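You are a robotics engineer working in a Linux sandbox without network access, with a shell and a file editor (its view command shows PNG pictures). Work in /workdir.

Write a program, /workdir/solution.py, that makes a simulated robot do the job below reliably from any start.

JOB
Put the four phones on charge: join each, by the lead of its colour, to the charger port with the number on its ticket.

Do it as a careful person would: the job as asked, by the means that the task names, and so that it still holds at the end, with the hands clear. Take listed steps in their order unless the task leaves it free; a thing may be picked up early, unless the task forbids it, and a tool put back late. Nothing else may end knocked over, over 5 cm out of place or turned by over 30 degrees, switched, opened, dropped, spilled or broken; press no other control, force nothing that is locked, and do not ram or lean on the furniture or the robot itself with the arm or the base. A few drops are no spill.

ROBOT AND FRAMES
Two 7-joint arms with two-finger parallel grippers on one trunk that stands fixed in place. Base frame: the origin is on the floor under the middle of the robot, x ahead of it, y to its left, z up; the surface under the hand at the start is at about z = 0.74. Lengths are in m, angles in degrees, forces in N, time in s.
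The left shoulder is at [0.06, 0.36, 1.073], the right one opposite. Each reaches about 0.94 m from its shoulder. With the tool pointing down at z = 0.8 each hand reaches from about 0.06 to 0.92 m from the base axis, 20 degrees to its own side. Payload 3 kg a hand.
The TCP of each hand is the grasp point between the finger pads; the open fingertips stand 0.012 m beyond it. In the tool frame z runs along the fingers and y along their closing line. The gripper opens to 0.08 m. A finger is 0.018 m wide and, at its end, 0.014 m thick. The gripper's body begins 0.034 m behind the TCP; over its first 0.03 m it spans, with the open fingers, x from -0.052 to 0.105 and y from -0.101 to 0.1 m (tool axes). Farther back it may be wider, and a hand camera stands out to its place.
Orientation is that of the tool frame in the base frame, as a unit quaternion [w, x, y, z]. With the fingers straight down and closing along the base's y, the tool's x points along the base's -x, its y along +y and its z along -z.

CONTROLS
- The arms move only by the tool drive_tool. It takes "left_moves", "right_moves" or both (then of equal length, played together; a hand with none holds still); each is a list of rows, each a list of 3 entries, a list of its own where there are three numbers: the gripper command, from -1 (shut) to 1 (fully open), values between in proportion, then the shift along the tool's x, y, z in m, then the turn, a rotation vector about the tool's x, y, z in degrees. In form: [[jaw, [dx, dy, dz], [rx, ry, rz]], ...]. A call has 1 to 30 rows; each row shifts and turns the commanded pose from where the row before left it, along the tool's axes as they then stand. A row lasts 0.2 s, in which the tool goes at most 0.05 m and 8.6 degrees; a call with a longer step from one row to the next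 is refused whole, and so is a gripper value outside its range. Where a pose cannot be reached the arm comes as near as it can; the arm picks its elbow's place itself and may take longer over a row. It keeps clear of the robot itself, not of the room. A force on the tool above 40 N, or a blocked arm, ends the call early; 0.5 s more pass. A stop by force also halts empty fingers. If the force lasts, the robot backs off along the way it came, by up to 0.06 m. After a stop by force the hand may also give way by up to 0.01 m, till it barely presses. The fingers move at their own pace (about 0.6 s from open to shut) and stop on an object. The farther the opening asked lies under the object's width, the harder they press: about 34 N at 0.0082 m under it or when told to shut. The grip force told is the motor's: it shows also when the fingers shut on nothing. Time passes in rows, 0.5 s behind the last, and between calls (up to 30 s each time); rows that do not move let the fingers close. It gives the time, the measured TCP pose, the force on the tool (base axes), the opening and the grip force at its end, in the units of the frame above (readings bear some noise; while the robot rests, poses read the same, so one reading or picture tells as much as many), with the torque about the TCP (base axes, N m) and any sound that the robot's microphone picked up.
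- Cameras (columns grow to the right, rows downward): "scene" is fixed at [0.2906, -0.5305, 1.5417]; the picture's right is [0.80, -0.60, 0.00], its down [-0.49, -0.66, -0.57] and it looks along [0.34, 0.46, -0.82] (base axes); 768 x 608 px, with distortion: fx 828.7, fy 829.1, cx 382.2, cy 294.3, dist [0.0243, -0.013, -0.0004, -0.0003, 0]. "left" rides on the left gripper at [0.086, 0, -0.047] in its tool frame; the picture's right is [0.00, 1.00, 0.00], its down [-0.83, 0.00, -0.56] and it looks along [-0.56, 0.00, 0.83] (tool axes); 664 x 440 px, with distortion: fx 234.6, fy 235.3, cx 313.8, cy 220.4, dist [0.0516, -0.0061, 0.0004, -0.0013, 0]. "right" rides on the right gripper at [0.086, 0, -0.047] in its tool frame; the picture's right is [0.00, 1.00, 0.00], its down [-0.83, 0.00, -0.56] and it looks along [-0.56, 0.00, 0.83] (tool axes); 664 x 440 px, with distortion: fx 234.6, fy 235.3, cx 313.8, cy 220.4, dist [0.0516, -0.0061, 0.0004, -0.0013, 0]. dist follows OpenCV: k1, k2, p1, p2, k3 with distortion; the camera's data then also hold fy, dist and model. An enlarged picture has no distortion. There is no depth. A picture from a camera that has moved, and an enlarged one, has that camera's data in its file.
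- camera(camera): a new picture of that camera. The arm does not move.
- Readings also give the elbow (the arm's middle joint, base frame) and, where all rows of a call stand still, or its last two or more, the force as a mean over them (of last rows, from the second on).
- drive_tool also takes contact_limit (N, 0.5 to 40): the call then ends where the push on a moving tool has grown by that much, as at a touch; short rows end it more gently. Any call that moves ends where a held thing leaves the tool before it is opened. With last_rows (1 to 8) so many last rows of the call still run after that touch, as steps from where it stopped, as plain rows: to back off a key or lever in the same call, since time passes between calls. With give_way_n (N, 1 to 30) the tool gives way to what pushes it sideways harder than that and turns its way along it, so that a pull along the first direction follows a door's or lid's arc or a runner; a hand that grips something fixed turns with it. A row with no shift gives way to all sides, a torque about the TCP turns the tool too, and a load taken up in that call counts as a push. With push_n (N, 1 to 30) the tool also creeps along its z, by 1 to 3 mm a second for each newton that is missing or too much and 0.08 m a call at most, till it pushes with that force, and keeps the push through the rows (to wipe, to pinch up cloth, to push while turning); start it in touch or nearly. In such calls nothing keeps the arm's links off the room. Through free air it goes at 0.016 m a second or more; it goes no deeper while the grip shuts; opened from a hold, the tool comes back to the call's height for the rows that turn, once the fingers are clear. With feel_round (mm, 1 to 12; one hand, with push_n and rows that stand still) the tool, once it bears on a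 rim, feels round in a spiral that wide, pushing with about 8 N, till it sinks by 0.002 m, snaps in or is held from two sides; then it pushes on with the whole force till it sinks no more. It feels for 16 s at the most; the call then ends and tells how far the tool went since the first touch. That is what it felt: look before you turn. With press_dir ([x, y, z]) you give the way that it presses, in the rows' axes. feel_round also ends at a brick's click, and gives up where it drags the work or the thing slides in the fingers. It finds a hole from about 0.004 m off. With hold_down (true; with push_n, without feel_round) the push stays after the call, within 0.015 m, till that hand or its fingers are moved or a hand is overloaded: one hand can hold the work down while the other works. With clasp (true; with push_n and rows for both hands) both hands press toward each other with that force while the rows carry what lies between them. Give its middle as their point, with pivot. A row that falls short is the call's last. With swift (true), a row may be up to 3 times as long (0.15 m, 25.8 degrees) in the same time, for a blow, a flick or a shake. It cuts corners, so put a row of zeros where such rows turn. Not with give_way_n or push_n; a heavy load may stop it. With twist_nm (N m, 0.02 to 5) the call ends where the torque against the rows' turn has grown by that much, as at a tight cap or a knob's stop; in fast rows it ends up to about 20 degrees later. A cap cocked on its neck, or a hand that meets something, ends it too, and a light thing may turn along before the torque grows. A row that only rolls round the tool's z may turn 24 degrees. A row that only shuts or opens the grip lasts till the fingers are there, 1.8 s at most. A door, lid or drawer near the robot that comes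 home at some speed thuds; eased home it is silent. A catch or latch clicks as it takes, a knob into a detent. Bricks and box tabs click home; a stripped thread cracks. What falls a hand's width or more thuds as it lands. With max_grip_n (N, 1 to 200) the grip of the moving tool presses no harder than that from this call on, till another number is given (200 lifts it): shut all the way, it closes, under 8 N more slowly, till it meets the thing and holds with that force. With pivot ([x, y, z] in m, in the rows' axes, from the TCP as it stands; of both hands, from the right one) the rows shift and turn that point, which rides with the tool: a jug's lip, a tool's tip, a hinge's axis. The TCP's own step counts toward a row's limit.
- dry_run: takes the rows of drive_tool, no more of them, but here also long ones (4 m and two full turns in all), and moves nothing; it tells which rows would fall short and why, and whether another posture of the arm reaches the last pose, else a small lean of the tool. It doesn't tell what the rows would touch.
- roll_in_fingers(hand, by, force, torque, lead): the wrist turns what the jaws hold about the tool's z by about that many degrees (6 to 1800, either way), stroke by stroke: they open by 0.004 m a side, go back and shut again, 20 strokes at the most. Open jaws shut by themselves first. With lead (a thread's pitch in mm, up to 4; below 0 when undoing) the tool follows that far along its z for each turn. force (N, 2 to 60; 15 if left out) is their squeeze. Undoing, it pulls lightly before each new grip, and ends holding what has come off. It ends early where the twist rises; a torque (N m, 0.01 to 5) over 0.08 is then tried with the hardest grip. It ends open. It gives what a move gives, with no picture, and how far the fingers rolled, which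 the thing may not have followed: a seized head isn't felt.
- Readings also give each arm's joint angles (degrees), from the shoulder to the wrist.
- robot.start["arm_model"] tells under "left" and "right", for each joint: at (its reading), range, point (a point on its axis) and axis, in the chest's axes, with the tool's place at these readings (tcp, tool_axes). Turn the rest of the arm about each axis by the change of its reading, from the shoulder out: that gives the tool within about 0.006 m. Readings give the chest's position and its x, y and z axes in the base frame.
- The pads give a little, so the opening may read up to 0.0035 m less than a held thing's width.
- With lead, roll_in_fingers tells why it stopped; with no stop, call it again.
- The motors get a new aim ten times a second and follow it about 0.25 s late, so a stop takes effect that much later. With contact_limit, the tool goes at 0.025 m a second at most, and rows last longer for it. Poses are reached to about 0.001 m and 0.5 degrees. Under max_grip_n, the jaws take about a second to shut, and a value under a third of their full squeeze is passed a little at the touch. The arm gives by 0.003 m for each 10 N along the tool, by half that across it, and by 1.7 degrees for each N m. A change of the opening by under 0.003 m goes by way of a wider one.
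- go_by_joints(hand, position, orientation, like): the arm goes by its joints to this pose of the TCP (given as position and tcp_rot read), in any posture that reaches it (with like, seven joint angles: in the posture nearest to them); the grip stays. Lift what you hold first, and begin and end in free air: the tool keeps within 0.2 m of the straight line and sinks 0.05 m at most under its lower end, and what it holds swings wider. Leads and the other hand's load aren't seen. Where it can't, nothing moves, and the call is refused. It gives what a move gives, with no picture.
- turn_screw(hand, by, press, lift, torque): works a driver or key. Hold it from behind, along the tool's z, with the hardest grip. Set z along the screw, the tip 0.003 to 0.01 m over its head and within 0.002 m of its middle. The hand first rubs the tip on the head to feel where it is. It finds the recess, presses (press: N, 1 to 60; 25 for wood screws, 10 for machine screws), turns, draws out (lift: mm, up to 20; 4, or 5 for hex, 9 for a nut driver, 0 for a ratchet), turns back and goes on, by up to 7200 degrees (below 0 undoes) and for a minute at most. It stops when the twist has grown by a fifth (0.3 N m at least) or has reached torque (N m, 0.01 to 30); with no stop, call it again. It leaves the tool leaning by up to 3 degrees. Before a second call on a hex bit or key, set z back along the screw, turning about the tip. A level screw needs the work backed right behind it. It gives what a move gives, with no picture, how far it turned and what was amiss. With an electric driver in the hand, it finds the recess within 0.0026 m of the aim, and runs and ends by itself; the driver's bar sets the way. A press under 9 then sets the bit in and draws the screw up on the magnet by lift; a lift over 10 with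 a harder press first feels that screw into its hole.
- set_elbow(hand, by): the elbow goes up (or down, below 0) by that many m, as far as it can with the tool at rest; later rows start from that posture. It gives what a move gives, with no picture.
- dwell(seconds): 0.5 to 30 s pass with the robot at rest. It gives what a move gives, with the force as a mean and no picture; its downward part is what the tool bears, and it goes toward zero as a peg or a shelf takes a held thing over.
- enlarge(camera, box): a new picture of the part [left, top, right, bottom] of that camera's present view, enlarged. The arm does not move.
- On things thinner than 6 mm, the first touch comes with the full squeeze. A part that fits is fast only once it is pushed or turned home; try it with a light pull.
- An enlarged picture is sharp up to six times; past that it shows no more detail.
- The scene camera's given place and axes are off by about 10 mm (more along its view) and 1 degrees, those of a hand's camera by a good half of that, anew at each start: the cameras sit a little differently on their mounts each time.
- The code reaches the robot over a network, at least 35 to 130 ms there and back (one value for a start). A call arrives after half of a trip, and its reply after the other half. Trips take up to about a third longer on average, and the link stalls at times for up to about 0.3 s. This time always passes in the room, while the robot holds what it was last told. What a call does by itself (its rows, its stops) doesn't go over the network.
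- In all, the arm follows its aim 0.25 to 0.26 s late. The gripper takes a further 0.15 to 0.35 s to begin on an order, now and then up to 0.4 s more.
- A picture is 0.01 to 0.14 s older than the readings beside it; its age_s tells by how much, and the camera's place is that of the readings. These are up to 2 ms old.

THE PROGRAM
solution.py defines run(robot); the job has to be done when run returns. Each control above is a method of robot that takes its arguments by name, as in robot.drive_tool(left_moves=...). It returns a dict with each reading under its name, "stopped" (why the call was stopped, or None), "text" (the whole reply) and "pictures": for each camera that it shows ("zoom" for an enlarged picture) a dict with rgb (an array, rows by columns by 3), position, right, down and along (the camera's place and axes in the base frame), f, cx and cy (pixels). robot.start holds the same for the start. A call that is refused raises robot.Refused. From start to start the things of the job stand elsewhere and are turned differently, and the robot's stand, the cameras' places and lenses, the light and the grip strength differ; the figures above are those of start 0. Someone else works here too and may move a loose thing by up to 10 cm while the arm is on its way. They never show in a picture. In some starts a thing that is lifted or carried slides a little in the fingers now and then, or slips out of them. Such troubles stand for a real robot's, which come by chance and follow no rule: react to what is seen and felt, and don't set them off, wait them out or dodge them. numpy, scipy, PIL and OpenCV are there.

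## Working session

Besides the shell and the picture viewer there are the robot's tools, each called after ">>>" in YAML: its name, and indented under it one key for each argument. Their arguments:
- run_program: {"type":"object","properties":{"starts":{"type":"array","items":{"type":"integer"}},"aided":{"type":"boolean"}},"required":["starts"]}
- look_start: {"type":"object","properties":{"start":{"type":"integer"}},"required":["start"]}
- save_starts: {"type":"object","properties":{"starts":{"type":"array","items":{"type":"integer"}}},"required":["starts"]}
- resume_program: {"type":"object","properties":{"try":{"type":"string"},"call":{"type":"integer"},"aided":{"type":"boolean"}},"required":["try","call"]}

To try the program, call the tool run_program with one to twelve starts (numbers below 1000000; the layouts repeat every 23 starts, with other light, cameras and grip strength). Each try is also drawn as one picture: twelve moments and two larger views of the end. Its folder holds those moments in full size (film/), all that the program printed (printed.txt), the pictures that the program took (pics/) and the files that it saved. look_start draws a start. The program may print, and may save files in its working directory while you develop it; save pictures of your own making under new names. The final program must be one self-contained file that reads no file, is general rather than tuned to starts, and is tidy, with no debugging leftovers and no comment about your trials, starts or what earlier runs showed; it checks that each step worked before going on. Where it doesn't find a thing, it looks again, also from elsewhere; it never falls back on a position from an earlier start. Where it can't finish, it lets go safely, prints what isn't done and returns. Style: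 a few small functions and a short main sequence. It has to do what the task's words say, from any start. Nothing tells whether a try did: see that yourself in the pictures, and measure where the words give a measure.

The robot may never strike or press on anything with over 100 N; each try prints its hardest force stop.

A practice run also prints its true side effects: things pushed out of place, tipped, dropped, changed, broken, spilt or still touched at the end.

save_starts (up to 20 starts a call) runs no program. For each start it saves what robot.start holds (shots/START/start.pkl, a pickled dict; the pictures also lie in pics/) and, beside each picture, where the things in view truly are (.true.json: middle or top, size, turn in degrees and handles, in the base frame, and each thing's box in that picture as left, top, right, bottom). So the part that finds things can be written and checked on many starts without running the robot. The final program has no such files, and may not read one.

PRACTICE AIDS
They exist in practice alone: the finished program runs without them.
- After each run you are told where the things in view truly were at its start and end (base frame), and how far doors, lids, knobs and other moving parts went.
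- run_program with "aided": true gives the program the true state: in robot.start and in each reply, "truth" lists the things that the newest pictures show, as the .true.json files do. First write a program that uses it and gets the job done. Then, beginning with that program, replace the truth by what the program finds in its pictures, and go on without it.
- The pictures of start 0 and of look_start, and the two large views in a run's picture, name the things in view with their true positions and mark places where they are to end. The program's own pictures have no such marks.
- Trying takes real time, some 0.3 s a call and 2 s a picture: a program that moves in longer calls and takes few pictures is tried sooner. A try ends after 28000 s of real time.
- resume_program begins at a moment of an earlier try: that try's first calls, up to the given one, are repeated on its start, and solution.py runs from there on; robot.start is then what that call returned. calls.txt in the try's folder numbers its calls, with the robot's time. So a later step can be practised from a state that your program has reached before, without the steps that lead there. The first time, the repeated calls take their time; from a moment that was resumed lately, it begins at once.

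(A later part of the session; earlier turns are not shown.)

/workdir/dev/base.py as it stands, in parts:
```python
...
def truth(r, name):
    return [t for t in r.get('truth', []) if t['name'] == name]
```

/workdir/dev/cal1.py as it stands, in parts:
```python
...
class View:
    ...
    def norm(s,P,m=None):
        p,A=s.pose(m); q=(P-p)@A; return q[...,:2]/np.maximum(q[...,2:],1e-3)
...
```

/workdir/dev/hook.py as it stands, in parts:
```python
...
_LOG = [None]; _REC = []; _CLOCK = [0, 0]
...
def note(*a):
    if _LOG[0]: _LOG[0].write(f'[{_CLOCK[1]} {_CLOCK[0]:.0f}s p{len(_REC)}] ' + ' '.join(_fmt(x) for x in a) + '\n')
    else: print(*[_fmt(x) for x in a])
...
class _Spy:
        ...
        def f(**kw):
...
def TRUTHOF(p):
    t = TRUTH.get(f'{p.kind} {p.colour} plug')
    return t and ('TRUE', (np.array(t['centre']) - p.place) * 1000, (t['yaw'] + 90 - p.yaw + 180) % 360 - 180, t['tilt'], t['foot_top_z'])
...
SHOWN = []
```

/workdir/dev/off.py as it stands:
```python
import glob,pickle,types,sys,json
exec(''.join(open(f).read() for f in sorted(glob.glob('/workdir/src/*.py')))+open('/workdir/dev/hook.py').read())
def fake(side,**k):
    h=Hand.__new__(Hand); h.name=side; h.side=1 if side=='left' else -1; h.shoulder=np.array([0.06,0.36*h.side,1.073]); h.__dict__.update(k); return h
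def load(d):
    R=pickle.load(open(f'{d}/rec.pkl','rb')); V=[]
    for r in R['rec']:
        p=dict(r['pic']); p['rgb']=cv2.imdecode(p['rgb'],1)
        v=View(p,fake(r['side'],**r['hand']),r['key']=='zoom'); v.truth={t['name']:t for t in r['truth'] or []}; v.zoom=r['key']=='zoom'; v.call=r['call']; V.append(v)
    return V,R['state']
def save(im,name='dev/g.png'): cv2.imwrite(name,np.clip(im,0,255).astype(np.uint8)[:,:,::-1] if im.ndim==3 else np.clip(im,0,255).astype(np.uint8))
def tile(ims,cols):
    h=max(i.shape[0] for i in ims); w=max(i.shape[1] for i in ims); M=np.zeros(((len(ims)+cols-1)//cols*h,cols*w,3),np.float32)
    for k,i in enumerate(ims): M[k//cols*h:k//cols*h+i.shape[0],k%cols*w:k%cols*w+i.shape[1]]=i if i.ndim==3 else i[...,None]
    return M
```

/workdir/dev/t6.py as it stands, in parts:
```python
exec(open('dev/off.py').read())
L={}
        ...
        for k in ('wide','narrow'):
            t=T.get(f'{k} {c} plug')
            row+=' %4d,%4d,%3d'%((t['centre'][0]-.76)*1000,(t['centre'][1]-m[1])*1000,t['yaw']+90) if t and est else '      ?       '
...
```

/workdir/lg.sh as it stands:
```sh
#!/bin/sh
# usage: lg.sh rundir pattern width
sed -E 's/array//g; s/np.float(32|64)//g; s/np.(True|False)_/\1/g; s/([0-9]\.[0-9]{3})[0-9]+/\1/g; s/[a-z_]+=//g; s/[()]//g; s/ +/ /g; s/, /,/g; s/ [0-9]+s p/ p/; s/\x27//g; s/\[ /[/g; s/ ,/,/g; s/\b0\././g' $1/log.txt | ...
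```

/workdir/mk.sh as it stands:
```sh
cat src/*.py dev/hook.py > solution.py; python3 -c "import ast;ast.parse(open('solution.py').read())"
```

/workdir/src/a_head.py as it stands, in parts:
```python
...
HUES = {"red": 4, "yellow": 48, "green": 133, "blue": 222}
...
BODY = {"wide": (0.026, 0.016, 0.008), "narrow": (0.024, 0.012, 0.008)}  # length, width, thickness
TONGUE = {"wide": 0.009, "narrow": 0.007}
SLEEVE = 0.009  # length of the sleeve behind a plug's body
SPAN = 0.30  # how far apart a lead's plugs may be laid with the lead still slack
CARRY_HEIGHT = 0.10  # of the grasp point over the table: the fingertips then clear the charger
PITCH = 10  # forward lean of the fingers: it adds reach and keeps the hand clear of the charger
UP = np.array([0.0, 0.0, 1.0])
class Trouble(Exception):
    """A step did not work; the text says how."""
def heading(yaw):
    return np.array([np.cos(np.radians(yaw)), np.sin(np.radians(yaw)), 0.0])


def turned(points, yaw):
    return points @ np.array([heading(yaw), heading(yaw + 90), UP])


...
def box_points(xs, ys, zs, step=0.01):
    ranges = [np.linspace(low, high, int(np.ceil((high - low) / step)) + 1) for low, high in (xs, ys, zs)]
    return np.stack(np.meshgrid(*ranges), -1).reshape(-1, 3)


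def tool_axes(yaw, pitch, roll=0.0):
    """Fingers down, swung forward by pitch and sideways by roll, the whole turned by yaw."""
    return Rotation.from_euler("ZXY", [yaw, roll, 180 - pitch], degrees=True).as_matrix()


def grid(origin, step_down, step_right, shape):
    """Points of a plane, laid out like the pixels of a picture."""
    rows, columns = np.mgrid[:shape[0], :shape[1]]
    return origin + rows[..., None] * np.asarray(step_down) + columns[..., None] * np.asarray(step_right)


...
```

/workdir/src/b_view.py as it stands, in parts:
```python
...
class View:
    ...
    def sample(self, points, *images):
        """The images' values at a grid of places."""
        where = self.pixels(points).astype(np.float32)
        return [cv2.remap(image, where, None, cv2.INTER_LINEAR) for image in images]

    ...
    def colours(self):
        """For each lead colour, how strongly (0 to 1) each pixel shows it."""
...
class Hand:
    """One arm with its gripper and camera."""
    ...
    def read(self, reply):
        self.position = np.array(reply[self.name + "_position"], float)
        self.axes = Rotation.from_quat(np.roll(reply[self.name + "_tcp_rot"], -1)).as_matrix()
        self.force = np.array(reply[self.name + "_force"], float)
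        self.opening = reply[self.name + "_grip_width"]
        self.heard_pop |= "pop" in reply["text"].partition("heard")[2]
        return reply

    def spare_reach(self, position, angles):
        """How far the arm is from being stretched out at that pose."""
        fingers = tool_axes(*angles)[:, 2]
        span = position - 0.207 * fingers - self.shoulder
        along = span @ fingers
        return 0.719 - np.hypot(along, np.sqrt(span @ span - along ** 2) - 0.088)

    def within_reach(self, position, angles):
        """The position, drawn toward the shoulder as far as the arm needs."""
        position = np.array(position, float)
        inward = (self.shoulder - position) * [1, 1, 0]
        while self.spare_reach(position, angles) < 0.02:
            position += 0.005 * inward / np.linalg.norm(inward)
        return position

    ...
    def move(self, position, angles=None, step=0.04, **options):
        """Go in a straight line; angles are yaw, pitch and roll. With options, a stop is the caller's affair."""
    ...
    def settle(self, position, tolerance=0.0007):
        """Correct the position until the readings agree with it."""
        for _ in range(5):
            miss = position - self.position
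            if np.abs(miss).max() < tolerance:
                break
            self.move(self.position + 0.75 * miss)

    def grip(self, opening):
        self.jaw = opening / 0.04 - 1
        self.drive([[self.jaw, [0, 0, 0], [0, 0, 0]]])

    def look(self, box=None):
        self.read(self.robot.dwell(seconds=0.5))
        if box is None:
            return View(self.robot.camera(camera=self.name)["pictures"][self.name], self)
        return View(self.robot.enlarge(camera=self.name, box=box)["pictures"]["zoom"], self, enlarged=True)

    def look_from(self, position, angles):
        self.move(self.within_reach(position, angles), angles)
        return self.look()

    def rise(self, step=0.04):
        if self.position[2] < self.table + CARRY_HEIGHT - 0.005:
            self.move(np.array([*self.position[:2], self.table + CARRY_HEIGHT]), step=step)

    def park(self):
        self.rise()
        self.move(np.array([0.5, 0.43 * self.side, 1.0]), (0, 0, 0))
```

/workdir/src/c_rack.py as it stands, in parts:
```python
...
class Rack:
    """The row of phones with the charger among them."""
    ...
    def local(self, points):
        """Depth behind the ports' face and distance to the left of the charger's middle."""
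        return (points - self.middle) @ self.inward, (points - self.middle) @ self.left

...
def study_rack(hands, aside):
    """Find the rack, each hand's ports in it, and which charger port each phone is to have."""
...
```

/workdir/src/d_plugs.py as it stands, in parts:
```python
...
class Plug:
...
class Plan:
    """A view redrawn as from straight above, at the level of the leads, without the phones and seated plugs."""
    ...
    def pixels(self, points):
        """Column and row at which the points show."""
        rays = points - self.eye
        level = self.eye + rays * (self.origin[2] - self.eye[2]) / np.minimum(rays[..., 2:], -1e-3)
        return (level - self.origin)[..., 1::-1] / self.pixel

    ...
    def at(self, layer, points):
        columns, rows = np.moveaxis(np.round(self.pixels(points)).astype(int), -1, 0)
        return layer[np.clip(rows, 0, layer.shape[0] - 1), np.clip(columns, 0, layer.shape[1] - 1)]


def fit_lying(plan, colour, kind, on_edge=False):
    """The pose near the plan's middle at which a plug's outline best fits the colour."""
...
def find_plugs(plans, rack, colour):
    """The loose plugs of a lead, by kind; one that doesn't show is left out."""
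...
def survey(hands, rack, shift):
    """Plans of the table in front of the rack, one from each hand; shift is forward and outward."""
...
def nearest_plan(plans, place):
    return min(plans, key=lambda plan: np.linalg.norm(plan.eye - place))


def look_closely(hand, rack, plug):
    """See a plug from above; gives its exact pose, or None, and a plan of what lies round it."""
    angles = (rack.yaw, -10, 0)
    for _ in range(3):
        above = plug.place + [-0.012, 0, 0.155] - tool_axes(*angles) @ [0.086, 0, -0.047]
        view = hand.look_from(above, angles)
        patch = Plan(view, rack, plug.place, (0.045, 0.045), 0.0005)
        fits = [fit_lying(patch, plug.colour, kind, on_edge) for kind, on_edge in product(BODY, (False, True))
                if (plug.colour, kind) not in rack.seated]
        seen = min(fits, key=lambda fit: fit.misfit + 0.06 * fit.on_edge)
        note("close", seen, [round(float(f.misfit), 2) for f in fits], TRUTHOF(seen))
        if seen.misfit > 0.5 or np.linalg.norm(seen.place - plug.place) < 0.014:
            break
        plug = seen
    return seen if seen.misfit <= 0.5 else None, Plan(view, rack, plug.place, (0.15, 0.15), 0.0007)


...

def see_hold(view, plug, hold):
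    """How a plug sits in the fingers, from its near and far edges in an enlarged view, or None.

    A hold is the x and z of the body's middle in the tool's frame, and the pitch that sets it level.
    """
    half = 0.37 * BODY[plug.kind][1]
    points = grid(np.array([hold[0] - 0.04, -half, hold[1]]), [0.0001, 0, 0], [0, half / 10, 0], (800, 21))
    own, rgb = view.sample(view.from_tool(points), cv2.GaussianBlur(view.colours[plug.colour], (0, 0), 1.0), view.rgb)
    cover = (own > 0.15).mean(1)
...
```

```bash
cd /workdir && cp -r src src_v2 && python - <<'EOF'
import re
p='src/a_head.py'; s=open(p).read()
s=s.replace('''    return np.array([np.cos(np.radians(yaw)), np.sin(np.radians(yaw)), 0.0])
''','''    angle = np.radians(yaw)
    return np.stack([np.cos(angle), np.sin(angle), 0 * angle], -1)


def yaw_of(direction):
    return np.degrees(np.arctan2(direction[1], direction[0]))
''')
s=s.replace('''SPAN = 0.30  # how far apart a lead's plugs may be laid with the lead still slack
''','''SPAN = 0.30  # how far apart a lead's plugs may be with the lead still slack
STRIDE = 0.004  # between the places of a traced lead
''')
open(p,'w').write(s)
p='src/d_plugs.py'; s=open(p).read()
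a=s.index('def look_closely'); b=s.index('def see_hold')
s=s[:a]+'''def look_down(hand, rack, place, height):
    """A view from the camera at that height over the place."""
    angles = (rack.yaw, -10, 0)
    return hand.look_from([*place[:2], hand.table + height] - tool_axes(*angles) @ [0.086, 0, -0.047], angles)


def look_closely(hand, rack, plug):
    """See a plug from above; gives its exact pose, or None, and a plan of what lies round it."""
    for _ in range(3):
        view = look_down(hand, rack, plug.place - 0.012 * rack.inward, 0.16)
        patch = Plan(view, rack, plug.place, (0.045, 0.045), 0.0005)
        fits = [fit_lying(patch, plug.colour, kind, on_edge) for kind, on_edge in product(BODY, (False, True))
                if (plug.colour, kind) not in rack.seated]
        seen = min(fits, key=lambda fit: fit.misfit + 0.06 * fit.on_edge)
        note("close", seen, [round(float(f.misfit), 2) for f in fits], TRUTHOF(seen))
        if seen.misfit > 0.5 or np.linalg.norm(seen.place - plug.place) < 0.014:
            break
        plug = seen
    return seen if seen.misfit <= 0.5 else None, Plan(view, rack, plug.place, (0.08, 0.08), 0.0005)


def trace_lead(plan, colour, start, yaw):
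    """Places along a lead that leaves start about that way, as far as it shows; it may pass under others."""
    own = cv2.GaussianBlur(plan.colours[colour], (0, 0), 0.001 / plan.pixel)
    worth, turns = np.maximum(own, 0.42 * plan.others(colour)) - 0.5, np.arange(-21, 22, 7)
    yaws, scores = yaw + 2.0 * turns, np.zeros(len(turns))
    paths = np.tile(plan.place(*plan.pixels(start)[::-1]), (len(turns), 1, 1))
    best, best_score = paths[0], 0
    while scores[0] > best_score - 2.5 and paths.shape[1] * STRIDE < 1.5 * SPAN:
        yaws = (yaws[:, None] + turns).ravel()
        ends = np.repeat(paths[:, -1], len(turns), axis=0) + STRIDE * heading(yaws)
        scores = (scores[:, None] - (turns / 35) ** 2).ravel() + plan.at(worth, ends)
        keep = np.argsort(-scores)[:80]
        yaws, scores, paths = yaws[keep], scores[keep], np.hstack([paths[keep // len(turns)], ends[keep, None]])
        if scores[0] > best_score:
            best, best_score = paths[0], scores[0]
    return best


'''+s[b:]
open(p,'w').write(s)
EOF
cat > src/e_act.py <<'EOF'
# ---------------------------------------------------------------- choosing a grasp

@dataclass
class Grasp:
    cost: float
    position: np.ndarray
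    angles: tuple
    opening: float  # of the jaws on the way down
    widths: tuple  # the least and the most that they should read when shut
    yaw: float  # the way from the fingers to the plug's tongue
    ahead: float  # how far that way the plug's middle is
    draw: np.ndarray  # shift along the table that frees the plug before it is lifted
    hold: np.ndarray = None  # how the plug will sit in the fingers, if it can go into its port that way


HAND_BODY = np.vstack([box_points((-0.021, 0.021), (-0.101, 0.101), (-0.044, -0.034)),
                       box_points((-0.053, -0.03), (-0.02, 0.02), (-0.06, -0.052)),
                       box_points((0.076, 0.108), (-0.014, 0.014), (-0.06, -0.04))])
LOW, HIGH = 0.0008, 0.0046  # gaps under the fingertips; with the high one they pass over a lead
STIFF = 0.07  # a lead held within this of its plug lifts the plug


def hand_is_clear(hand, rack, position, angles, opening, margin=0.003):
    """Whether the arm reaches the pose, with hand and fingers clear of the table and the rack."""
    fingers = [box_points((-0.009, 0.009), (-opening / 2 - out, opening / 2 + out), (z, z))
               for out, z in ((0.014, 0.012), (0.017, -0.01), (0.026, -0.03))]
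    points = position + np.vstack([HAND_BODY, *fingers]) @ tool_axes(*angles).T
    below = rack.height(points, margin)
    return (hand.spare_reach(position, angles) > 0.012
            and np.all(points[:, 2] - hand.table >= np.where(below > 0, below + 0.002, -0.001)))


def wrist_yaw(hand, position, yaw):
    """That direction as the angle to which the wrist can turn, or None."""
    inward = -hand.side * (yaw - yaw_of(position - hand.shoulder))
    turn = (inward + 105) % 360 - 105
    return yaw - hand.side * (turn - inward) if turn < 190 else None


def area(plan, layer, spot, yaw, xs, ys):
    """Square millimetres of a layer within a rectangle about the spot, and within its mirror image."""
    points = box_points(xs, ys, (0, 0), 0.001)
    points = turned(np.vstack([points, points * [1, -1, 1]]), yaw) + [*spot[:2], plan.origin[2]]
    return np.sum(plan.at(layer, points) > 0.5)


def clutter_at(plan, others, spot, yaw, inner, opening):
    """Square millimetres of leads under the fingers, and of other leads between them."""
    under = area(plan, plan.clutter, spot, yaw, (-0.01, 0.01), (inner, opening / 2 + 0.015))
    between = area(plan, others, spot, yaw, (-0.01, 0.01), (0, inner))
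    unseen = area(plan, ~plan.seen, spot, yaw, (-0.01, 0.01), (inner, opening / 2 + 0.015))
    return max(0, under + between - 3) + unseen / 100


def is_crossed(plan, plug):
    """Whether another lead lies over a plug, or its own lead comes so near that it may."""
    own, half = plan.colours[plug.colour], BODY[plug.kind][1] / 2
    parts = [(plan.others(plug.colour), (-0.011, 0.02), (0, half - 0.001)),
             (own, (-0.011, 0.02), (half + 0.002, half + 0.004)), (own, (0.017, 0.023), (0, half))]
    return sum(area(plan, layer, plug.place, plug.yaw, xs, ys) for layer, xs, ys in parts) > 8


def fingertips_down(hand, spot, angles, opening, gap):
    """The grasp point's place at which the fingertips stand at spot, gap above the table."""
    lowest = np.abs(tool_axes(*angles)[2, :2]) @ [0.009, opening / 2 + 0.014]
    return np.array([*spot[:2], hand.table + gap + lowest]) - 0.012 * tool_axes(*angles)[:, 2]


def seated_pose(hand, rack, name, hold):
    """The hand's position and angles when the plug, held like that, is in its port."""
    angles = (rack.yaw, hold[2], 0)
    middle = rack.port(*name, hand) - BODY[name[1]][0] / 2 * rack.inward
    return middle - tool_axes(*angles) @ [hold[0], 0, hold[1]], angles


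def can_insert(hand, rack, plug, hold):
    pose = seated_pose(hand, rack, plug.name, hold)
    return -5 < hold[2] < 32 and hand_is_clear(hand, rack, *pose, BODY[plug.kind][1], margin=0.0005)


def body_grasps(hand, rack, plug, plan, tolerated):
    """Ways to take a plug by its body, with no more clutter in the fingers' way than is tolerated."""
    width, others, crossed = BODY[plug.kind][2 if plug.on_edge else 1], plan.others(plug.colour), is_crossed(plan, plug)
    for turn, back in product((0, 12, -12, 24, -24, 180, 165, 195), (0.003, 0, 0.006, 0.009)):
        spot, skew = plug.place - back * heading(plug.yaw), abs(np.sin(np.radians(turn)))
        yaw, opening = wrist_yaw(hand, spot, plug.yaw + turn), width + 0.007 + 0.03 * skew
        clutter = clutter_at(plan, others, spot, plug.yaw + turn, width / 2 + 0.002 + 0.014 * skew, opening)
        stances = [(0, LOW, 2 * clutter), (7, LOW, 12 + 2 * clutter), (-7, LOW, 12 + 2 * clutter)] * (int(clutter) <= tolerated)
        stances += [(0, HIGH, 9 + clutter / 30)] * (not crossed and back < 0.005)
        for (roll, gap, cost), pitch in product(stances * (yaw is not None), (PITCH, 17, 3)):
            angles = (yaw, pitch, roll)
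            position = fingertips_down(hand, spot, angles, opening, gap)
            if hand_is_clear(hand, rack, position, angles, opening):
                x, _, z = (plug.place - position) @ tool_axes(*angles)
                hold = np.array([x, z, pitch])
                fit = abs(turn) < 90 and not plug.on_edge and can_insert(hand, rack, plug, hold)
                cost += 30 * skew + 25 * (not fit) + abs(pitch - PITCH) / 3 + 800 * abs(back - 0.003) + 8 * crossed
                yield Grasp(cost, position, angles, opening, (width - 0.003, width + 0.0008), yaw - 180 * (abs(turn) > 90),
                            back, -0.035 * crossed * heading(plug.yaw), hold if fit else None)


def lead_grasps(hand, rack, colour, plan, path, unseen, tolerated):
    """Ways to take a lead and draw its plug out; path starts that unseen length behind the plug's middle."""
    others, anchors = plan.others(colour), [rack.port(*name) for name in rack.seated if name[0] == colour]
    for k in range(4, min(len(path) - 2, 60)):
        spot, along, ahead = path[k], yaw_of(path[k - 2] - path[k + 2]), unseen + k * STRIDE
        chord = np.linalg.norm(spot - path[0])
        draw = (spot - path[0]) / chord * (k * STRIDE - chord + min(ahead + 0.02, 0.13))
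        taut = any(np.linalg.norm(spot + draw - port) > max(np.linalg.norm(spot - port), SPAN + 0.06 - ahead) for port in anchors)
        clutter = clutter_at(plan, others, spot, along, 0.005, 0.015)
        if int(clutter) > tolerated or rack.local(spot)[0] < (-0.21 if ahead < STIFF else -0.18):
            continue
        for turn, pitch in product((0, 180), (PITCH, 0, 20)):
            angles = (wrist_yaw(hand, spot, along + turn), pitch, 0)
            position = fingertips_down(hand, spot, (along + turn, pitch, 0), 0.015, 0.0003)
            if angles[0] is not None and hand_is_clear(hand, rack, position, angles, 0.015):
                free = not taut and hand_is_clear(hand, rack, position + draw, angles, 0.015)
                if free or ahead < STIFF:
                    cost = 28 + 150 * ahead + turn / 30 + 2 * clutter + 15 * (not free)
                    yield Grasp(cost, position, angles, 0.015, (0.001, 0.0056 if ahead > 0.036 else 0.008),
                                angles[0] - turn, ahead, draw * free)
                    break


# ---------------------------------------------------------------- handling plugs

def come_down(hand, position, angles, opening):
    """Lower the fingers to a position, from straight above."""
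    hand.jaw = opening / 0.04 - 1
    hand.move(np.array([*position[:2], hand.table + CARRY_HEIGHT]), angles)
    for height, tolerance in ((0.02, 0.0015), (0.004, 0.0008)):
        hand.move(position + height * UP, step=0.02)
        hand.settle(position + height * UP, tolerance)
    hand.move(position)
    note("down", (hand.position - position) * 1000, hand.force)
    if hand.force[2] > 3 and hand.position[2] > position[2] + 0.0015:
        raise Trouble("the fingers came down on something")


def take(hand, rack, grasp):
    """Shut the fingers on a plug or its lead, and draw it free."""
    come_down(hand, grasp.position, grasp.angles, grasp.opening)
    hand.grip(0)
    note("gripped", hand.opening, hand.force)
    if not grasp.widths[0] < hand.opening < grasp.widths[1]:
        hand.grip(max(grasp.opening, hand.opening + 0.004))
        raise Trouble("the fingers shut on something other than expected")
    drawn = hand.position + grasp.draw + 0.006 * UP
    if grasp.draw.any() and hand_is_clear(hand, rack, drawn, grasp.angles, hand.opening):
        hand.move(hand.position + 0.004 * UP)
        hand.move(drawn, step=0.012)


def tip_over(hand, rack, plug, side):
    """Brush a plug that stands on its edge over, from that side; whether there was room to."""
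    angles = (wrist_yaw(hand, plug.place, plug.yaw) or plug.yaw + 180, 0, 0)
    start, end = (fingertips_down(hand, plug.place + aside * heading(plug.yaw + 90 * side), angles, 0, 0.0088)
                  for aside in (0.027, -0.004))
    if not (hand_is_clear(hand, rack, start, angles, 0) and hand_is_clear(hand, rack, end, angles, 0)):
        return False
    come_down(hand, start, angles, 0.001)
    hand.move(end, step=0.006)
    hand.rise(step=0.012)
    return True


def carry(hand, rack, position, angles):
    """Take what is held to a place in front of the rack, going round the rack's ends."""
    held, too_near = hand.opening, rack.local(hand.position)[0] + 0.07
    if too_near > 0.01 and np.linalg.norm(position - hand.position) > 0.1:
        hand.move(hand.position - too_near * rack.inward, step=0.02)
    hand.move(position, angles, step=0.02)
    if hand.opening < max(0.001, held - 0.003):
        raise Trouble("the plug slipped out of the fingers")


def measure_hold(hand, rack, plug, hold):
    """How the plug sits in the fingers, seen against the table in front of its port; None if it doesn't show."""
    angles, port = (rack.yaw, -18, 0), rack.port(*plug.name)
    for aside in (0, 0.025, -0.025):
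        place = port - 0.11 * rack.inward + aside * rack.left + 0.035 * UP
        carry(hand, rack, hand.within_reach(place, angles), angles)
        seen = see_hold(hand.look(hand.grip_box), plug, hold)
        if seen is not None:
            return seen
    return None


def push_home(hand, rack, plug, hold, aim):
    """Line the plug up with its port, aim to the left and up from there, and push; whether it snapped in."""
    home, angles = seated_pose(hand, rack, plug.name, hold)
    ready = home - (TONGUE[plug.kind] + 0.005) * rack.inward + aim[0] * rack.left + aim[1] * UP
    above = ready + 0.035 * UP - 0.003 * rack.inward
    carry(hand, rack, above, angles)
    hand.settle(above, 0.002)
    hand.move(ready, step=0.015)
    hand.settle(ready, 0.0006)
    before = hand.position - home
    reply = hand.move(hand.position + (TONGUE[plug.kind] + 0.014) * rack.inward, step=0.002, contact_limit=18)
    note("push", before * 1000, (hand.position - home) * 1000, "snap" in reply["text"], hand.force)
    if "snap" in reply["text"]:
        return True
    hand.move(ready, step=0.005)
    hand.move(above, step=0.015)
    return False


def let_go(hand):
    hand.grip(min(0.08, hand.opening + 0.007))
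    hand.rise(step=0.012)


def insert(hand, rack, plug, hold):
    """Put the held plug into its port; whether that worked. If not, it is still held."""
    for aim in ((0, 0.0007), (0, 0.002), (0, -0.001), (0.0017, 0.0007), (-0.0017, 0.0007)):
        hold = measure_hold(hand, rack, plug, hold)
        if hold is None or not can_insert(hand, rack, plug, hold):
            return False
        if push_home(hand, rack, plug, hold, aim):
            rack.seated.add(plug.name)
            let_go(hand)
            return True
    return False


def press_again(hand, rack, name):
    """Feel for a plug in its port and press it home; whether it was there."""
    width = BODY[name[1]][1]
    position, angles = seated_pose(hand, rack, name, (-0.004, 0.011, PITCH))
    come_down(hand, position, angles, width + 0.007)
    hand.grip(0)
    there = abs(hand.opening - width + 0.001) < 0.002
    if there:
        hand.move(position + 0.012 * rack.inward, step=0.002, contact_limit=18)
    note("pressed", name, there, hand.opening, (hand.position - position) * 1000)
    hand.grip(width + 0.007)
    hand.rise(step=0.012)
    return there


def passes(rack, start, end, other):
    """Whether a plug that goes from start to end takes its lead across the other place."""
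    start, end, other = (rack.local(place)[1] for place in (start, end, other))
    return (end - other) * np.sign(start - other) < 0.035


def free_spot(hands, rack, plans, plug, partner):
    """A bare place on a plug's way to its port that all these hands can get at; partner is its other end."""
    rooms = {plan: cv2.distanceTransform(((plan.clutter < 0.5) & plan.seen).astype(np.uint8), cv2.DIST_L2, 3) * plan.pixel
             for plan in plans}
    outline = turned(box_points((-0.022, 0.02), (-0.016, 0.016), (0, 0), 0.006), rack.yaw)
    loose = partner.name not in rack.seated

    def cost(spot):
        plan = nearest_plan(plans, spot)
        room = plan.at(rooms[plan], spot + outline).min()
        way = np.linalg.norm(spot - plug.place) + 1.5 * np.linalg.norm(spot - rack.port(*plug.name))
        stretch = max(0.0, np.linalg.norm(spot - partner.place) - SPAN)
        crossings = (int(passes(rack, plug.place, spot, partner.place))
                     + int(loose and passes(rack, partner.place, rack.port(*partner.name), spot)))
        return (-min(room, 0.012) + 0.02 * (room == 0) + 0.015 * way + (0.04 if loose else 0.5) * stretch
                + 0.007 * crossings + 0.03 * abs(rack.local(spot)[0] + 0.12))

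    corner = np.array([*rack.middle[:2], hands[0].table + 0.004])
    for spot in sorted(corner + turned(box_points((-0.18, -0.08), (-0.36, 0.36), (0, 0)), rack.yaw), key=cost):
        if all(hand.spare_reach(spot + 0.01 * UP, (rack.yaw, PITCH, 0)) > 0.04 for hand in hands):
            return spot
    raise Trouble("there is no room to lay the plug down")


def lay_down(hand, rack, spot, grasp):
    """Lay the held plug at spot, turned toward the rack as far as the wrist allows."""
    turn = grasp.angles[0] - grasp.yaw
    for yaw in sorted(rack.yaw + np.arange(-180, 180, 15), key=lambda yaw: abs(yaw - rack.yaw)):
        position = np.array([*(spot - grasp.ahead * heading(yaw))[:2], grasp.position[2] + 0.001])
        angles = (wrist_yaw(hand, position, yaw + turn), grasp.angles[1], 0)
        if angles[0] is not None and hand_is_clear(hand, rack, position, angles, grasp.opening):
            trail = min(0.03, grasp.ahead) * heading(yaw)
            carry(hand, rack, np.array([*(position + trail)[:2], hand.table + CARRY_HEIGHT]), angles)
            return set_down(hand, position)
    raise Trouble("the hand has no room to lay the plug down")


def set_down(hand, position):
    hand.move(position + 0.008 * UP, step=0.015)
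    hand.move(position, step=0.002, contact_limit=5)
    let_go(hand)


def come_free(hand, rack):
    """After a trouble: set down whatever the hand holds, in front of the rack, and lift the hand."""
    if hand.jaw == -1 and hand.opening > 0.001:
        depth, left = rack.local(hand.position)
        spot = rack.middle + np.clip(depth, -0.17, -0.11) * rack.inward + left * rack.left
        position = fingertips_down(hand, spot, hand.angles, hand.opening, 0.003)
        hand.move(np.array([*position[:2], hand.position[2] + 0.005]), step=0.015)
        set_down(hand, position)
    elif hand.jaw == -1:
        let_go(hand)
    hand.rise()


EOF
cat > src/z_main.py <<'EOF'
# ---------------------------------------------------------------- the job

def reach_at(hand, place, yaw):
    return hand.spare_reach(place + 0.01 * UP, (yaw, PITCH, 0))


def hands_for(hands, rack, plug):
    """The hand that is to pick a plug up, and the one that is to plug it in."""
    to_port = {hand: reach_at(hand, rack.port(*plug.name) - 0.018 * rack.inward, rack.yaw) for hand in hands}
    to_plug = {hand: reach_at(hand, plug.place, plug.yaw) for hand in hands}
    best = max(hands, key=lambda hand: min(to_port[hand], to_plug[hand]))
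    if min(to_port[best], to_plug[best]) > 0.018:
        return best, best
    return max(hands, key=to_plug.get), max(hands, key=to_port.get)


def make_room(hands, hand):
    hands[hand is hands[0]].park()


def partner_of(rack, plugs, plug):
    """The plug at the lead's other end; one that doesn't show is taken to lie beside this one."""
    kind = next(kind for kind in BODY if kind != plug.kind)
    place = rack.port(plug.colour, kind) if (plug.colour, kind) in rack.seated else plug.place
    return plugs.get(kind, Plug(plug.colour, kind, place, rack.yaw))


def plug_order(rack, plugs):
    """A lead's loose plugs, that one first whose move leaves the other one lying free."""
    def key(plug):
        port, partner = rack.port(*plug.name), partner_of(rack, plugs, plug).place
        apart = np.linalg.norm(port - partner)
        return passes(rack, plug.place, port, partner), apart > SPAN, -apart

    return sorted(plugs.values(), key=key)


def lead_order(plans, rack):
    """The colours, those first whose leads lie nearest to where they belong."""
    def way(colour):
        middle = (rack.port(colour, "wide") + rack.port(colour, "narrow")) / 2
        places = [plan.place(*pixel) for plan in plans for pixel in np.argwhere(plan.colours[colour] > 0.8)[::5]]
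        return np.linalg.norm(np.median(places, axis=0) - middle) if places else np.inf

    return sorted(HUES, key=way)


def choose(grasps, tries):
    """The best grasp; the more tries have failed, the likelier another one gets its turn."""
    if not grasps:
        raise Trouble("the fingers can't get at the plug or its lead")
    chance = np.random.default_rng(tries)
    return min(grasps, key=lambda grasp: grasp.cost + 8 * max(0, tries - 1) * chance.random())


def grasps_for(hand, rack, plug, plan, tries):
    """Ways to take a plug: by its body, and by its lead too if none of those is good."""
    tolerated = 2 + 4 * max(0, tries - 3)
    grasps = list(body_grasps(hand, rack, plug, plan, tolerated)) if plan else []
    if tries > 2 or all(grasp.cost > 33 for grasp in grasps):
        depth, left = rack.local(plug.place - 0.04 * heading(plug.yaw))
        below = rack.middle + np.clip(depth - 0.04, -0.17, -0.09) * rack.inward + left * rack.left
        plan = Plan(look_down(hand, rack, below, 0.19), rack, below + 0.04 * rack.inward, (0.16, 0.22), 0.0008)
        path = trace_lead(plan, plug.colour, plug.place - 0.012 * heading(plug.yaw), plug.yaw + 180)
        SHOWPATH(plan, path)
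        grasps += lead_grasps(hand, rack, plug.colour, plan, path, 0.012, tolerated)
    return grasps


def haul_in(hands, rack, plans, colour, tries):
    """Bring a hidden plug into the open: follow its lead from the other plug, and draw on the last that shows."""
    starts = [rack.port(*name) - 0.04 * rack.inward for name in rack.seated if name[0] == colour]
    if not starts or tries < 2:
        raise Trouble(f"no loose {colour} plug is to be seen")
    path, plan = max(((trace_lead(plan, colour, starts[0], rack.yaw + 180)[::-1], plan) for plan in plans),
                     key=lambda trace: len(trace[0]))
    SHOWPATH(plan, path)
    hand = max(hands, key=lambda hand: reach_at(hand, path[0], rack.yaw))
    grasp = choose(list(lead_grasps(hand, rack, colour, plan, path, STIFF, 2 * tries)), tries)
    note("haul", hand.name, grasp)
    make_room(hands, hand)
    take(hand, rack, grasp)
    let_go(hand)


def work_on(hands, rack, plans, colour, tries):
    """Bring one of a lead's plugs a step on: into its port, or to where it can be taken better."""
    plugs = find_plugs(plans, rack, colour)
    note("== survey", colour, tries, [(p.kind, np.round(np.array(rack.local(p.place)) * 1000), round(p.yaw), round(float(p.misfit), 2)) for p in plugs.values()])
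    if not plugs:
        return haul_in(hands, rack, plans, colour, tries)
    sought = plug_order(rack, plugs)[tries // 4 % len(plugs)]
    hand, taker = hands_for(hands, rack, sought)
    make_room(hands, hand)
    plug, plan = look_closely(hand, rack, sought)
    if plug is None and tries < 2:
        raise Trouble(f"the {sought.kind} {colour} plug is not where it was")
    if plug and plug.on_edge and tries % 3 < 2 and tip_over(hand, rack, plug, (-1) ** tries):
        return
    plug, plan = plug or sought, plug and plan
    grasp = choose(grasps_for(hand, rack, plug, plan, tries), tries)
    note("grasp", hand.name, plug.kind, round(grasp.cost), np.round(grasp.angles), "z", (grasp.position[2] - hand.table) * 1000, "ahead", grasp.ahead * 1000, "draw", np.round(grasp.draw[:2] * 1000), grasp.hold is not None)
    take(hand, rack, grasp)
    if grasp.ahead >= STIFF:
        return let_go(hand)
    hand.rise(step=0.015)
    if grasp.hold is None or not insert(hand, rack, plug, grasp.hold):
        spot = free_spot([hand, taker], rack, plans, plug, partner_of(rack, plugs, plug))
        note("lay", np.round(np.array(rack.local(spot)) * 1000))
        lay_down(hand, rack, spot, grasp)


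def press_all(hands, rack):
    """After a plug was heard to come out: press each one home again, and strike off any that is gone."""
    for name in sorted(rack.seated, key=lambda name: rack.port(*name)[1]):
        hand = max(hands, key=lambda hand: reach_at(hand, rack.port(*name), rack.yaw))
        make_room(hands, hand)
        rack.seated.remove(name)
        if press_again(hand, rack, name):
            rack.seated.add(name)
    for hand in hands:
        hand.heard_pop = False


def retreat(robot, hands, rack):
    """Let go of whatever is held, and take both hands away from the rack."""
    for hand in sorted(hands, key=lambda hand: hand.position[2]):
        for _ in range(2):
            try:
                if rack:
                    come_free(hand, rack)
                hand.park()
                break
            except (Trouble, robot.Refused) as trouble:
                note("TROUBLE in retreat", trouble)
                hand.jaw = min(1.0, (hand.opening + 0.007) / 0.04 - 1)


def connect_leads(robot, hands, rack):
    """Work on the leads until all plugs are in their ports, or nothing helps any more."""
    shifts = [(0, 0), (-0.04, 0.05), (0.03, -0.08), (-0.08, -0.03), (0.02, 0.12)]
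    order, colour, tries = None, None, Counter()
    for _ in range(60):
        try:
            if any(hand.heard_pop for hand in hands):
                press_all(hands, rack)
            todo = [colour for colour in HUES if any((colour, kind) not in rack.seated for kind in BODY)]
            if all(tries[colour] >= 16 for colour in todo):
                return
            plans = survey(hands, rack, shifts[max(0, tries[colour] - 1) % len(shifts)])
            order = order or lead_order(plans, rack)
            colour = min(todo, key=lambda colour: (tries[colour] // 8, order.index(colour)))
            done = len(rack.seated)
            work_on(hands, rack, plans, colour, tries[colour])
            tries[colour] = 0 if len(rack.seated) > done else tries[colour] + 1
        except (Trouble, robot.Refused) as trouble:
            note("TROUBLE", trouble)
            tries[colour] += 1
            retreat(robot, hands, rack)


def find_work(robot, hands):
    """The rack with all that is to be known of it, from other viewpoints if need be; or None."""
    for aside in (0, 0.03, -0.03, 0.015):
        try:
            return study_rack(hands, aside)
        except (Trouble, robot.Refused) as trouble:
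            note("TROUBLE", trouble)
            retreat(robot, hands, None)
    return None


def run(robot):
    hands = [Hand(robot, "left"), Hand(robot, "right")]
    rack = find_work(robot, hands)
    if rack is None:
        print("Nothing is plugged in: the phones, the charger or the tickets could not be made out.")
        return
    _STATE["rack"] = dict(rack.__dict__); _STATE["ports"] = [h.ports for h in hands]
    connect_leads(robot, hands, rack)
    retreat(robot, hands, rack)
    note("END", len(rack.seated), set(product(HUES, BODY)) - rack.seated)
    for colour, kind in sorted(set(product(HUES, BODY)) - rack.seated):
        print(f"Not done: the {kind} {colour} plug is not in its port.")
EOF
cat >> dev/hook.py <<'EOF'

def SHOWPATH(plan, path):
    pts = grid(plan.origin, [plan.pixel, 0, 0], [0, plan.pixel, 0], plan.seen.shape)
    im = np.clip(plan.view.sample(pts, plan.view.rgb)[0], 0, 255).astype(np.uint8).copy()
    for c, r in plan.pixels(path): cv2.circle(im, (int(round(c)), int(round(r))), 1, (255, 255, 255), -1)
    im = im[::-1, ::-1]
    if _LOG[0]: cv2.imwrite(f'path_{len(_REC):03d}.jpg', im[:, :, ::-1])
    else: SHOWN.append(im)
EOF
sh mk.sh; ./lg.sh runs/012_start0 "close" 150 | head -24;  ./lg.sh runs/012_start2 "close" 150 | head -12
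```

```text
[68 p21] close Plugred,wide,[.698,.112,.744],-36.0,.090,False [.09,.41,.26,.46] TRUE,[.2,.2,-.840],.0,90,[.74,.748]
[94 p25] close Plugred,narrow,[.664,.064,.744],-25.5,.092,False [.09,.35] TRUE,[-1.7,.2,-.840],-.5,90,[.74,.748]
[116 p28] close Plugred,narrow,[.649,.096,.744],-54.0,.090,False [.09,.32] TRUE,[-.7,1.4,-.840],.0,90,[.74,.748]
[139 p31] close Plugred,narrow,[.658,.148,.744],-36.0,.092,False [.09,.36] TRUE,[-1.4,1.3,-.840],-1.0,90,[.74,.748]
[163 p34] close Plugred,narrow,[.560,.097,.744],-135.0,.096,False [.1,.31] TRUE,[.2,.2,-.840],.0,90,[.74,.748]
[190 p38] close Pluggreen,wide,[.631,-.088,.743],37.5,.088,False [.09,.45,.26,.47] TRUE,[.2,.1,.526],-.5,90,[.74,.748]
[217 p42] close Pluggreen,narrow,[.690,-.130,.743],39.0,.098,False [.1,.34] TRUE,[-1.3,-.9,.526],.0,90,[.74,.748]
[247 p46] close Plugyellow,narrow,[.657,-.311,.743],-18.0,.105,False [.27,.34,.11,.36] TRUE,[-1.,.8,.526],.0,90,[.74,.748]
[280 p50] close Plugblue,wide,[.647,.289,.744],-16.5,.084,False [.08,.45,.28,.48] TRUE,[-.1,-.,-.840],-.5,90,[.74,.748]
[306 p54] close Plugblue,narrow,[.631,.217,.744],15.0,.092,False [.09,.33] TRUE,[-1.4,-.1,-.840],1.0,90,[.74,.748]
[329 p57] close Plugblue,narrow,[.657,.088,.743],7.5,.200,False [.2,.37] TRUE,[-4.7,-2.2,9.526],-2.5,103,[.745,.762]
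[366 p65] close Plugred,wide,[.770,-.009,.743],22.5,.470,False [.47,.44] TRUE,[-24.7,-13.6,42.526],-22.5,90,[.782,.79]
[369 p66] close Plugred,wide,[.765,-.011,.743],-1.5,.447,False [.45,.39] TRUE,[-19.7,-11.6,42.526],1.5,90,[.782,.79]
[380 p69] close Plugred,wide,[.760,.018,.748],-90.0,.5,True [.59,.5] TRUE,[-14.3,-41.3,37.159],90.0,90,[.782,.79]
[383 p70] close Plugred,wide,[.770,.001,.744],12.0,.478,False [.48,.47] TRUE,[-24.3,-24.3,41.159],-12.0,90,[.782,.79]
[386 p71] close Plugred,wide,[.769,.001,.744],.0,.477,False [.48,.47] TRUE,[-23.8,-24.3,41.159],.0,90,[.782,.79]
[396 p74] close Plugblue,narrow,[.64,.042,.744],19.5,.175,False [.28,.36,.18,.42] TRUE,[-2.,-.3,1.159],1.5,89,[.741,.751]
[420 p77] close Plugblue,narrow,[.674,-.047,.743],10.5,.347,False [.39,.51,.35,.53] TRUE,[34.5,3.4,6.526],-164.5,70,[.738,.763]
[423 p78] close Plugblue,narrow,[.675,-.049,.743],7.5,.270,False [.38,.26,.27,.29] TRUE,[34.,5.4,6.526],-161.5,70,[.738,.763]
[443 p81] close Pluggreen,narrow,[.708,-.040,.743],9.0,.294,False [.29,.29] TRUE,[38.9,-246.8,42.526],-9.0,90,[.782,.79]
[466 p84] close Pluggreen,narrow,[.709,-.043,.743],4.5,.294,False [.29,.29] TRUE,[-167.2,-48.1,-199.474],-105.5,21,[.523,.565]
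[489 p87] close Pluggreen,narrow,[.663,-.099,.745],-7.5,.106,True [.43,.13,.27,.11] TRUE,[-119.5,35.3,-300.474],-70.5,19,[.424,.466]
[510 p90] close Pluggreen,narrow,[.659,-.142,.745],-18.0,.097,True [.42,.11,.26,.1] TRUE,[-107.5,67.,-290.474],-73.0,20,[.434,.476]
[532 p93] close Pluggreen,narrow,[.657,-.19,.745],-7.5,.101,True [.43,.12,.27,.1] TRUE,[-105.3,48.,-305.474],-72.5,21,[.42,.461]
[68 p21] close Plugred,wide,[.700,.063,.744],-9.0,.101,False [.1,.33,.26,.38] TRUE,[-.6,.1,-.179],-1.0,90,[.74,.748]
[94 p25] close Plugred,narrow,[.691,.008,.744],-10.5,.089,False [.09,.33] TRUE,[-2.2,.1,-.811],-.5,90,[.74,.748]
[118 p29] close Pluggreen,wide,[.680,-.069,.744],21.0,.109,False [.11,.45,.26,.47] TRUE,[-.6,-.1,-.179],1.0,90,[.74,.748]
[143 p33] close Pluggreen,narrow,[.702,-.120,.744],18.0,.115,False [.12,.34] TRUE,[-2.3,-.4,-.179],.0,90,[.74,.748]
[169 p37] close Plugblue,wide,[.719,.299,.744],12.0,.078,False [.08,.44,.29,.46] TRUE,[-.5,.3,-.811],.0,90,[.74,.748]
[211 p45] close Plugblue,narrow,[.748,.220,.744],67.5,.253,False [.25,.34] TRUE,[-.3,-.5,-.811],179.5,90,[.74,.748]
[221 p48] close Plugblue,narrow,[.748,.220,.744],67.5,.258,False [.26,.34] TRUE,[-.3,-.3,-.811],179.5,90,[.74,.748]
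[256 p55] close Pluggreen,narrow,[.644,-.085,.746],-136.5,.675,True [.75,.68] TRUE,[102.2,-201.7,39.820],136.5,91,[.781,.79]
[280 p58] close Pluggreen,narrow,[.653,-.311,.746],-21.0,.650,True [.73,.65] TRUE,[93.9,24.6,39.820],21.0,90,[.782,.79]
[303 p61] close Pluggreen,narrow,[.728,-.185,.746],142.5,.628,True [.72,.63] TRUE,[56.9,-45.2,49.820],176.5,75,[.784,.808]
[331 p68] close Plugred,wide,[.763,-.087,.744],16.5,.5,False [.5,.5] TRUE,[-16.4,65.2,41.820],-16.5,90,[.782,.791]
[334 p69] close Plugred,wide,[.748,-.086,.744],22.5,.498,False [.5,.5] TRUE,[-1.4,64.2,41.820],-22.5,90,[.782,.791]
```

```bash
cd /workdir && cat > dev/t20.py <<'EOF'
exec(open('dev/off.py').read())
import time
ims=[]
for d,items in (('012_start0',[(21,'red','wide'),(25,'red','narrow'),(28,'red','narrow'),(31,'red','narrow'),(34,'red','narrow'),(46,'yellow','narrow'),(54,'blue','narrow'),(57,'blue','narrow'),(74,'blue','narrow')]),('012_start2',[(25,'red','narrow'),(33,'green','narrow'),(45,'blue','narrow')])):
    V,st=load('runs/'+d); rack=Rack(**st['rack']); rack.seated=set()
    for n,c,k in items:
        v=V[n-1]; t=v.truth[f'{k} {c} plug']; pl=np.array(t['centre'])
        patch=Plan(v,rack,pl,(.045,.045),.0005); plug=fit_lying(patch,c,k)
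        plan=Plan(v,rack,plug.place,(.08,.08),.0005)
        t0=time.time(); gs=list(body_grasps(v.hand,rack,plug,plan,2)) if (setattr(v.hand,'ports',st['ports'][v.hand.side<0]) or True) else 0; t1=time.time()
        g=min(gs,key=lambda g:g.cost) if gs else None
        path=trace_lead(plan,c,plug.place-.012*heading(plug.yaw),plug.yaw+180); t2=time.time()
        SHOWPATH(plan,path); im=SHOWN[-1].copy(); cv2.putText(im,f'{n} {int(is_crossed(plan,plug))}',(3,16),0,.6,(255,255,255),2); ims.append(im)
        print(n,c,k,is_crossed(plan,plug),len(gs),g and (round(g.cost),np.round(g.angles),round((g.position[2]-v.hand.table)*1000,1),g.ahead),round(t1-t0,2),round(t2-t1,2))
save(tile(ims,4))
EOF
python dev/t20.py
```

```text
21 red wide False 124 (5, array([-34.,  17.,   0.]), np.float64(14.9), 0.006) 0.31 0.03
25 red narrow False 30 (11, array([-25.,  10.,   0.]), np.float64(18.0), 0.003) 0.1 0.01
28 red narrow False 30 (12, array([-54.,  10.,   0.]), np.float64(18.0), 0.003) 0.1 0.01
31 red narrow False 30 (11, array([-36.,  10.,   0.]), np.float64(18.0), 0.003) 0.1 0.01
34 red narrow False 336 (0, array([-135.,   10.,    0.]), np.float64(14.2), 0.003) 0.62 0.04
46 yellow narrow False 38 (12, array([-20.,  17.,   0.]), np.float64(18.7), 0.003) 0.11 0.0
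54 blue narrow False 336 (25, array([15., 10.,  0.]), np.float64(14.2), 0.003) 0.61 0.01
57 blue narrow True 74 (14, array([20., 10.,  0.]), np.float64(14.2), 0.003) 0.17 0.03
74 blue narrow True 18 (48, array([45., 10.,  0.]), np.float64(14.2), 0.006) 0.06 0.02
25 red narrow False 198 (0, array([-10.,  10.,   0.]), np.float64(14.2), 0.003) 0.45 0.02
33 green narrow False 159 (0, array([18., 10.,  0.]), np.float64(14.2), 0.003) 0.39 0.02
45 blue narrow False 0 None 0.08 0.0
```

View /workdir/dev/g.png

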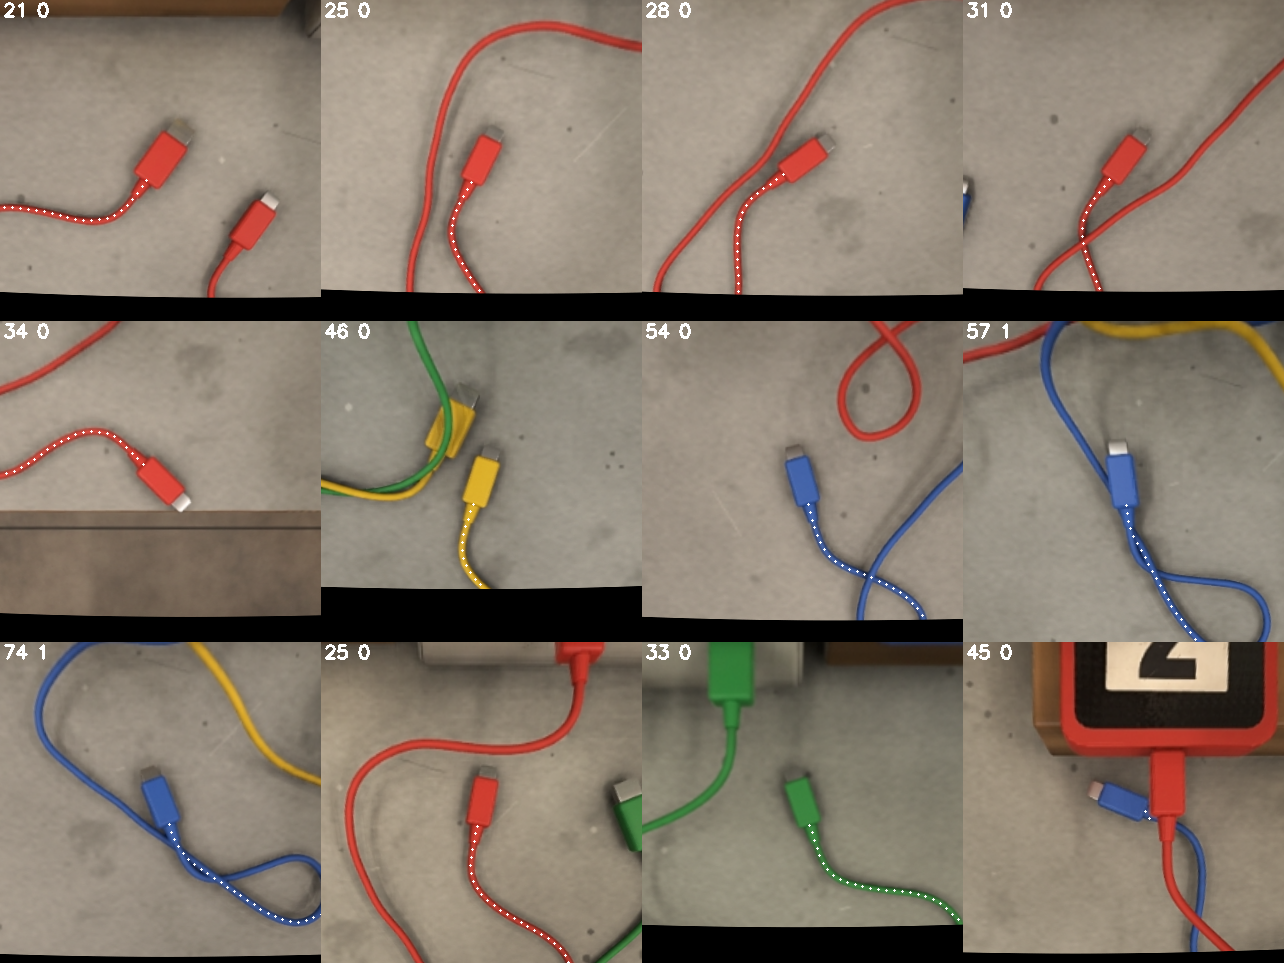

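```bash
cd /workdir && cat > dev/t21.py <<'EOF'
exec(open('dev/off.py').read())
V,st=load('runs/012_start2'); rack=Rack(**st['rack']); rack.seated={('red','narrow')}
v=V[44]; t=v.truth['narrow blue plug']; pl=np.array(t['centre'])
plug=fit_lying(Plan(v,rack,pl,(.045,.045),.0005),'blue','narrow'); plan=Plan(v,rack,plug.place,(.08,.08),.0005)
path=trace_lead(plan,'blue',plug.place-.012*heading(plug.yaw),plug.yaw+180); SHOWPATH(plan,path); print(plug,len(path))
save(tile([SHOWN[-1]]+[255*a[::-1,::-1] for a in (plan.colours['blue'],plan.others('blue'),plan.seen*1.0)],4))
EOF
python dev/t21.py
```

```text
Plug(colour='blue', kind='narrow', place=array([0.748 , 0.2205, 0.7448]), yaw=np.float64(67.5), misfit=np.float32(0.11224598), on_edge=False) 2
```

View /workdir/dev/g.png

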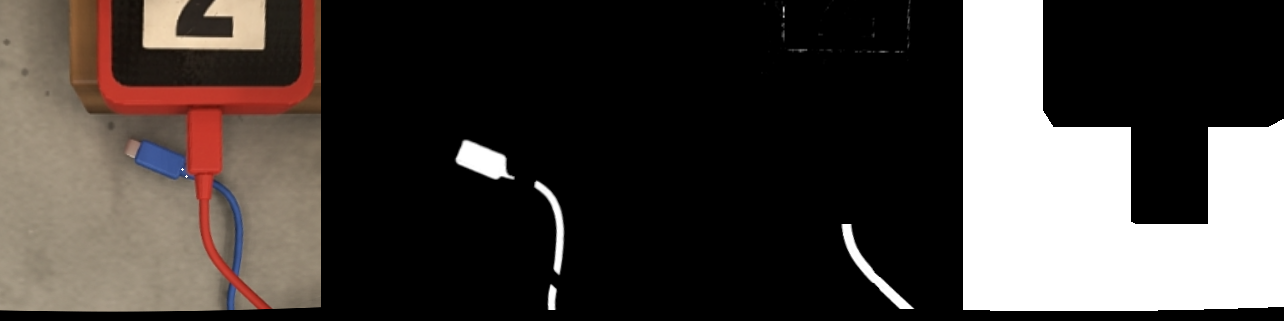

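```bash
cd /workdir && python - <<'EOF'
p='src/d_plugs.py'; s=open(p).read()
s=s.replace('''    worth, turns = np.maximum(own, 0.42 * plan.others(colour)) - 0.5, np.arange(-21, 22, 7)
''','''    worth = np.max([own, 0.42 * plan.others(colour), 0.35 * ~plan.seen], axis=0) - 0.5
    turns = np.arange(-21, 22, 7)
''')
open(p,'w').write(s)
EOF
python dev/t21.py; sh mk.sh
```

```text
Plug(colour='blue', kind='narrow', place=array([0.748 , 0.2205, 0.7448]), yaw=np.float64(67.5), misfit=np.float32(0.11224598), on_edge=False) 2
```

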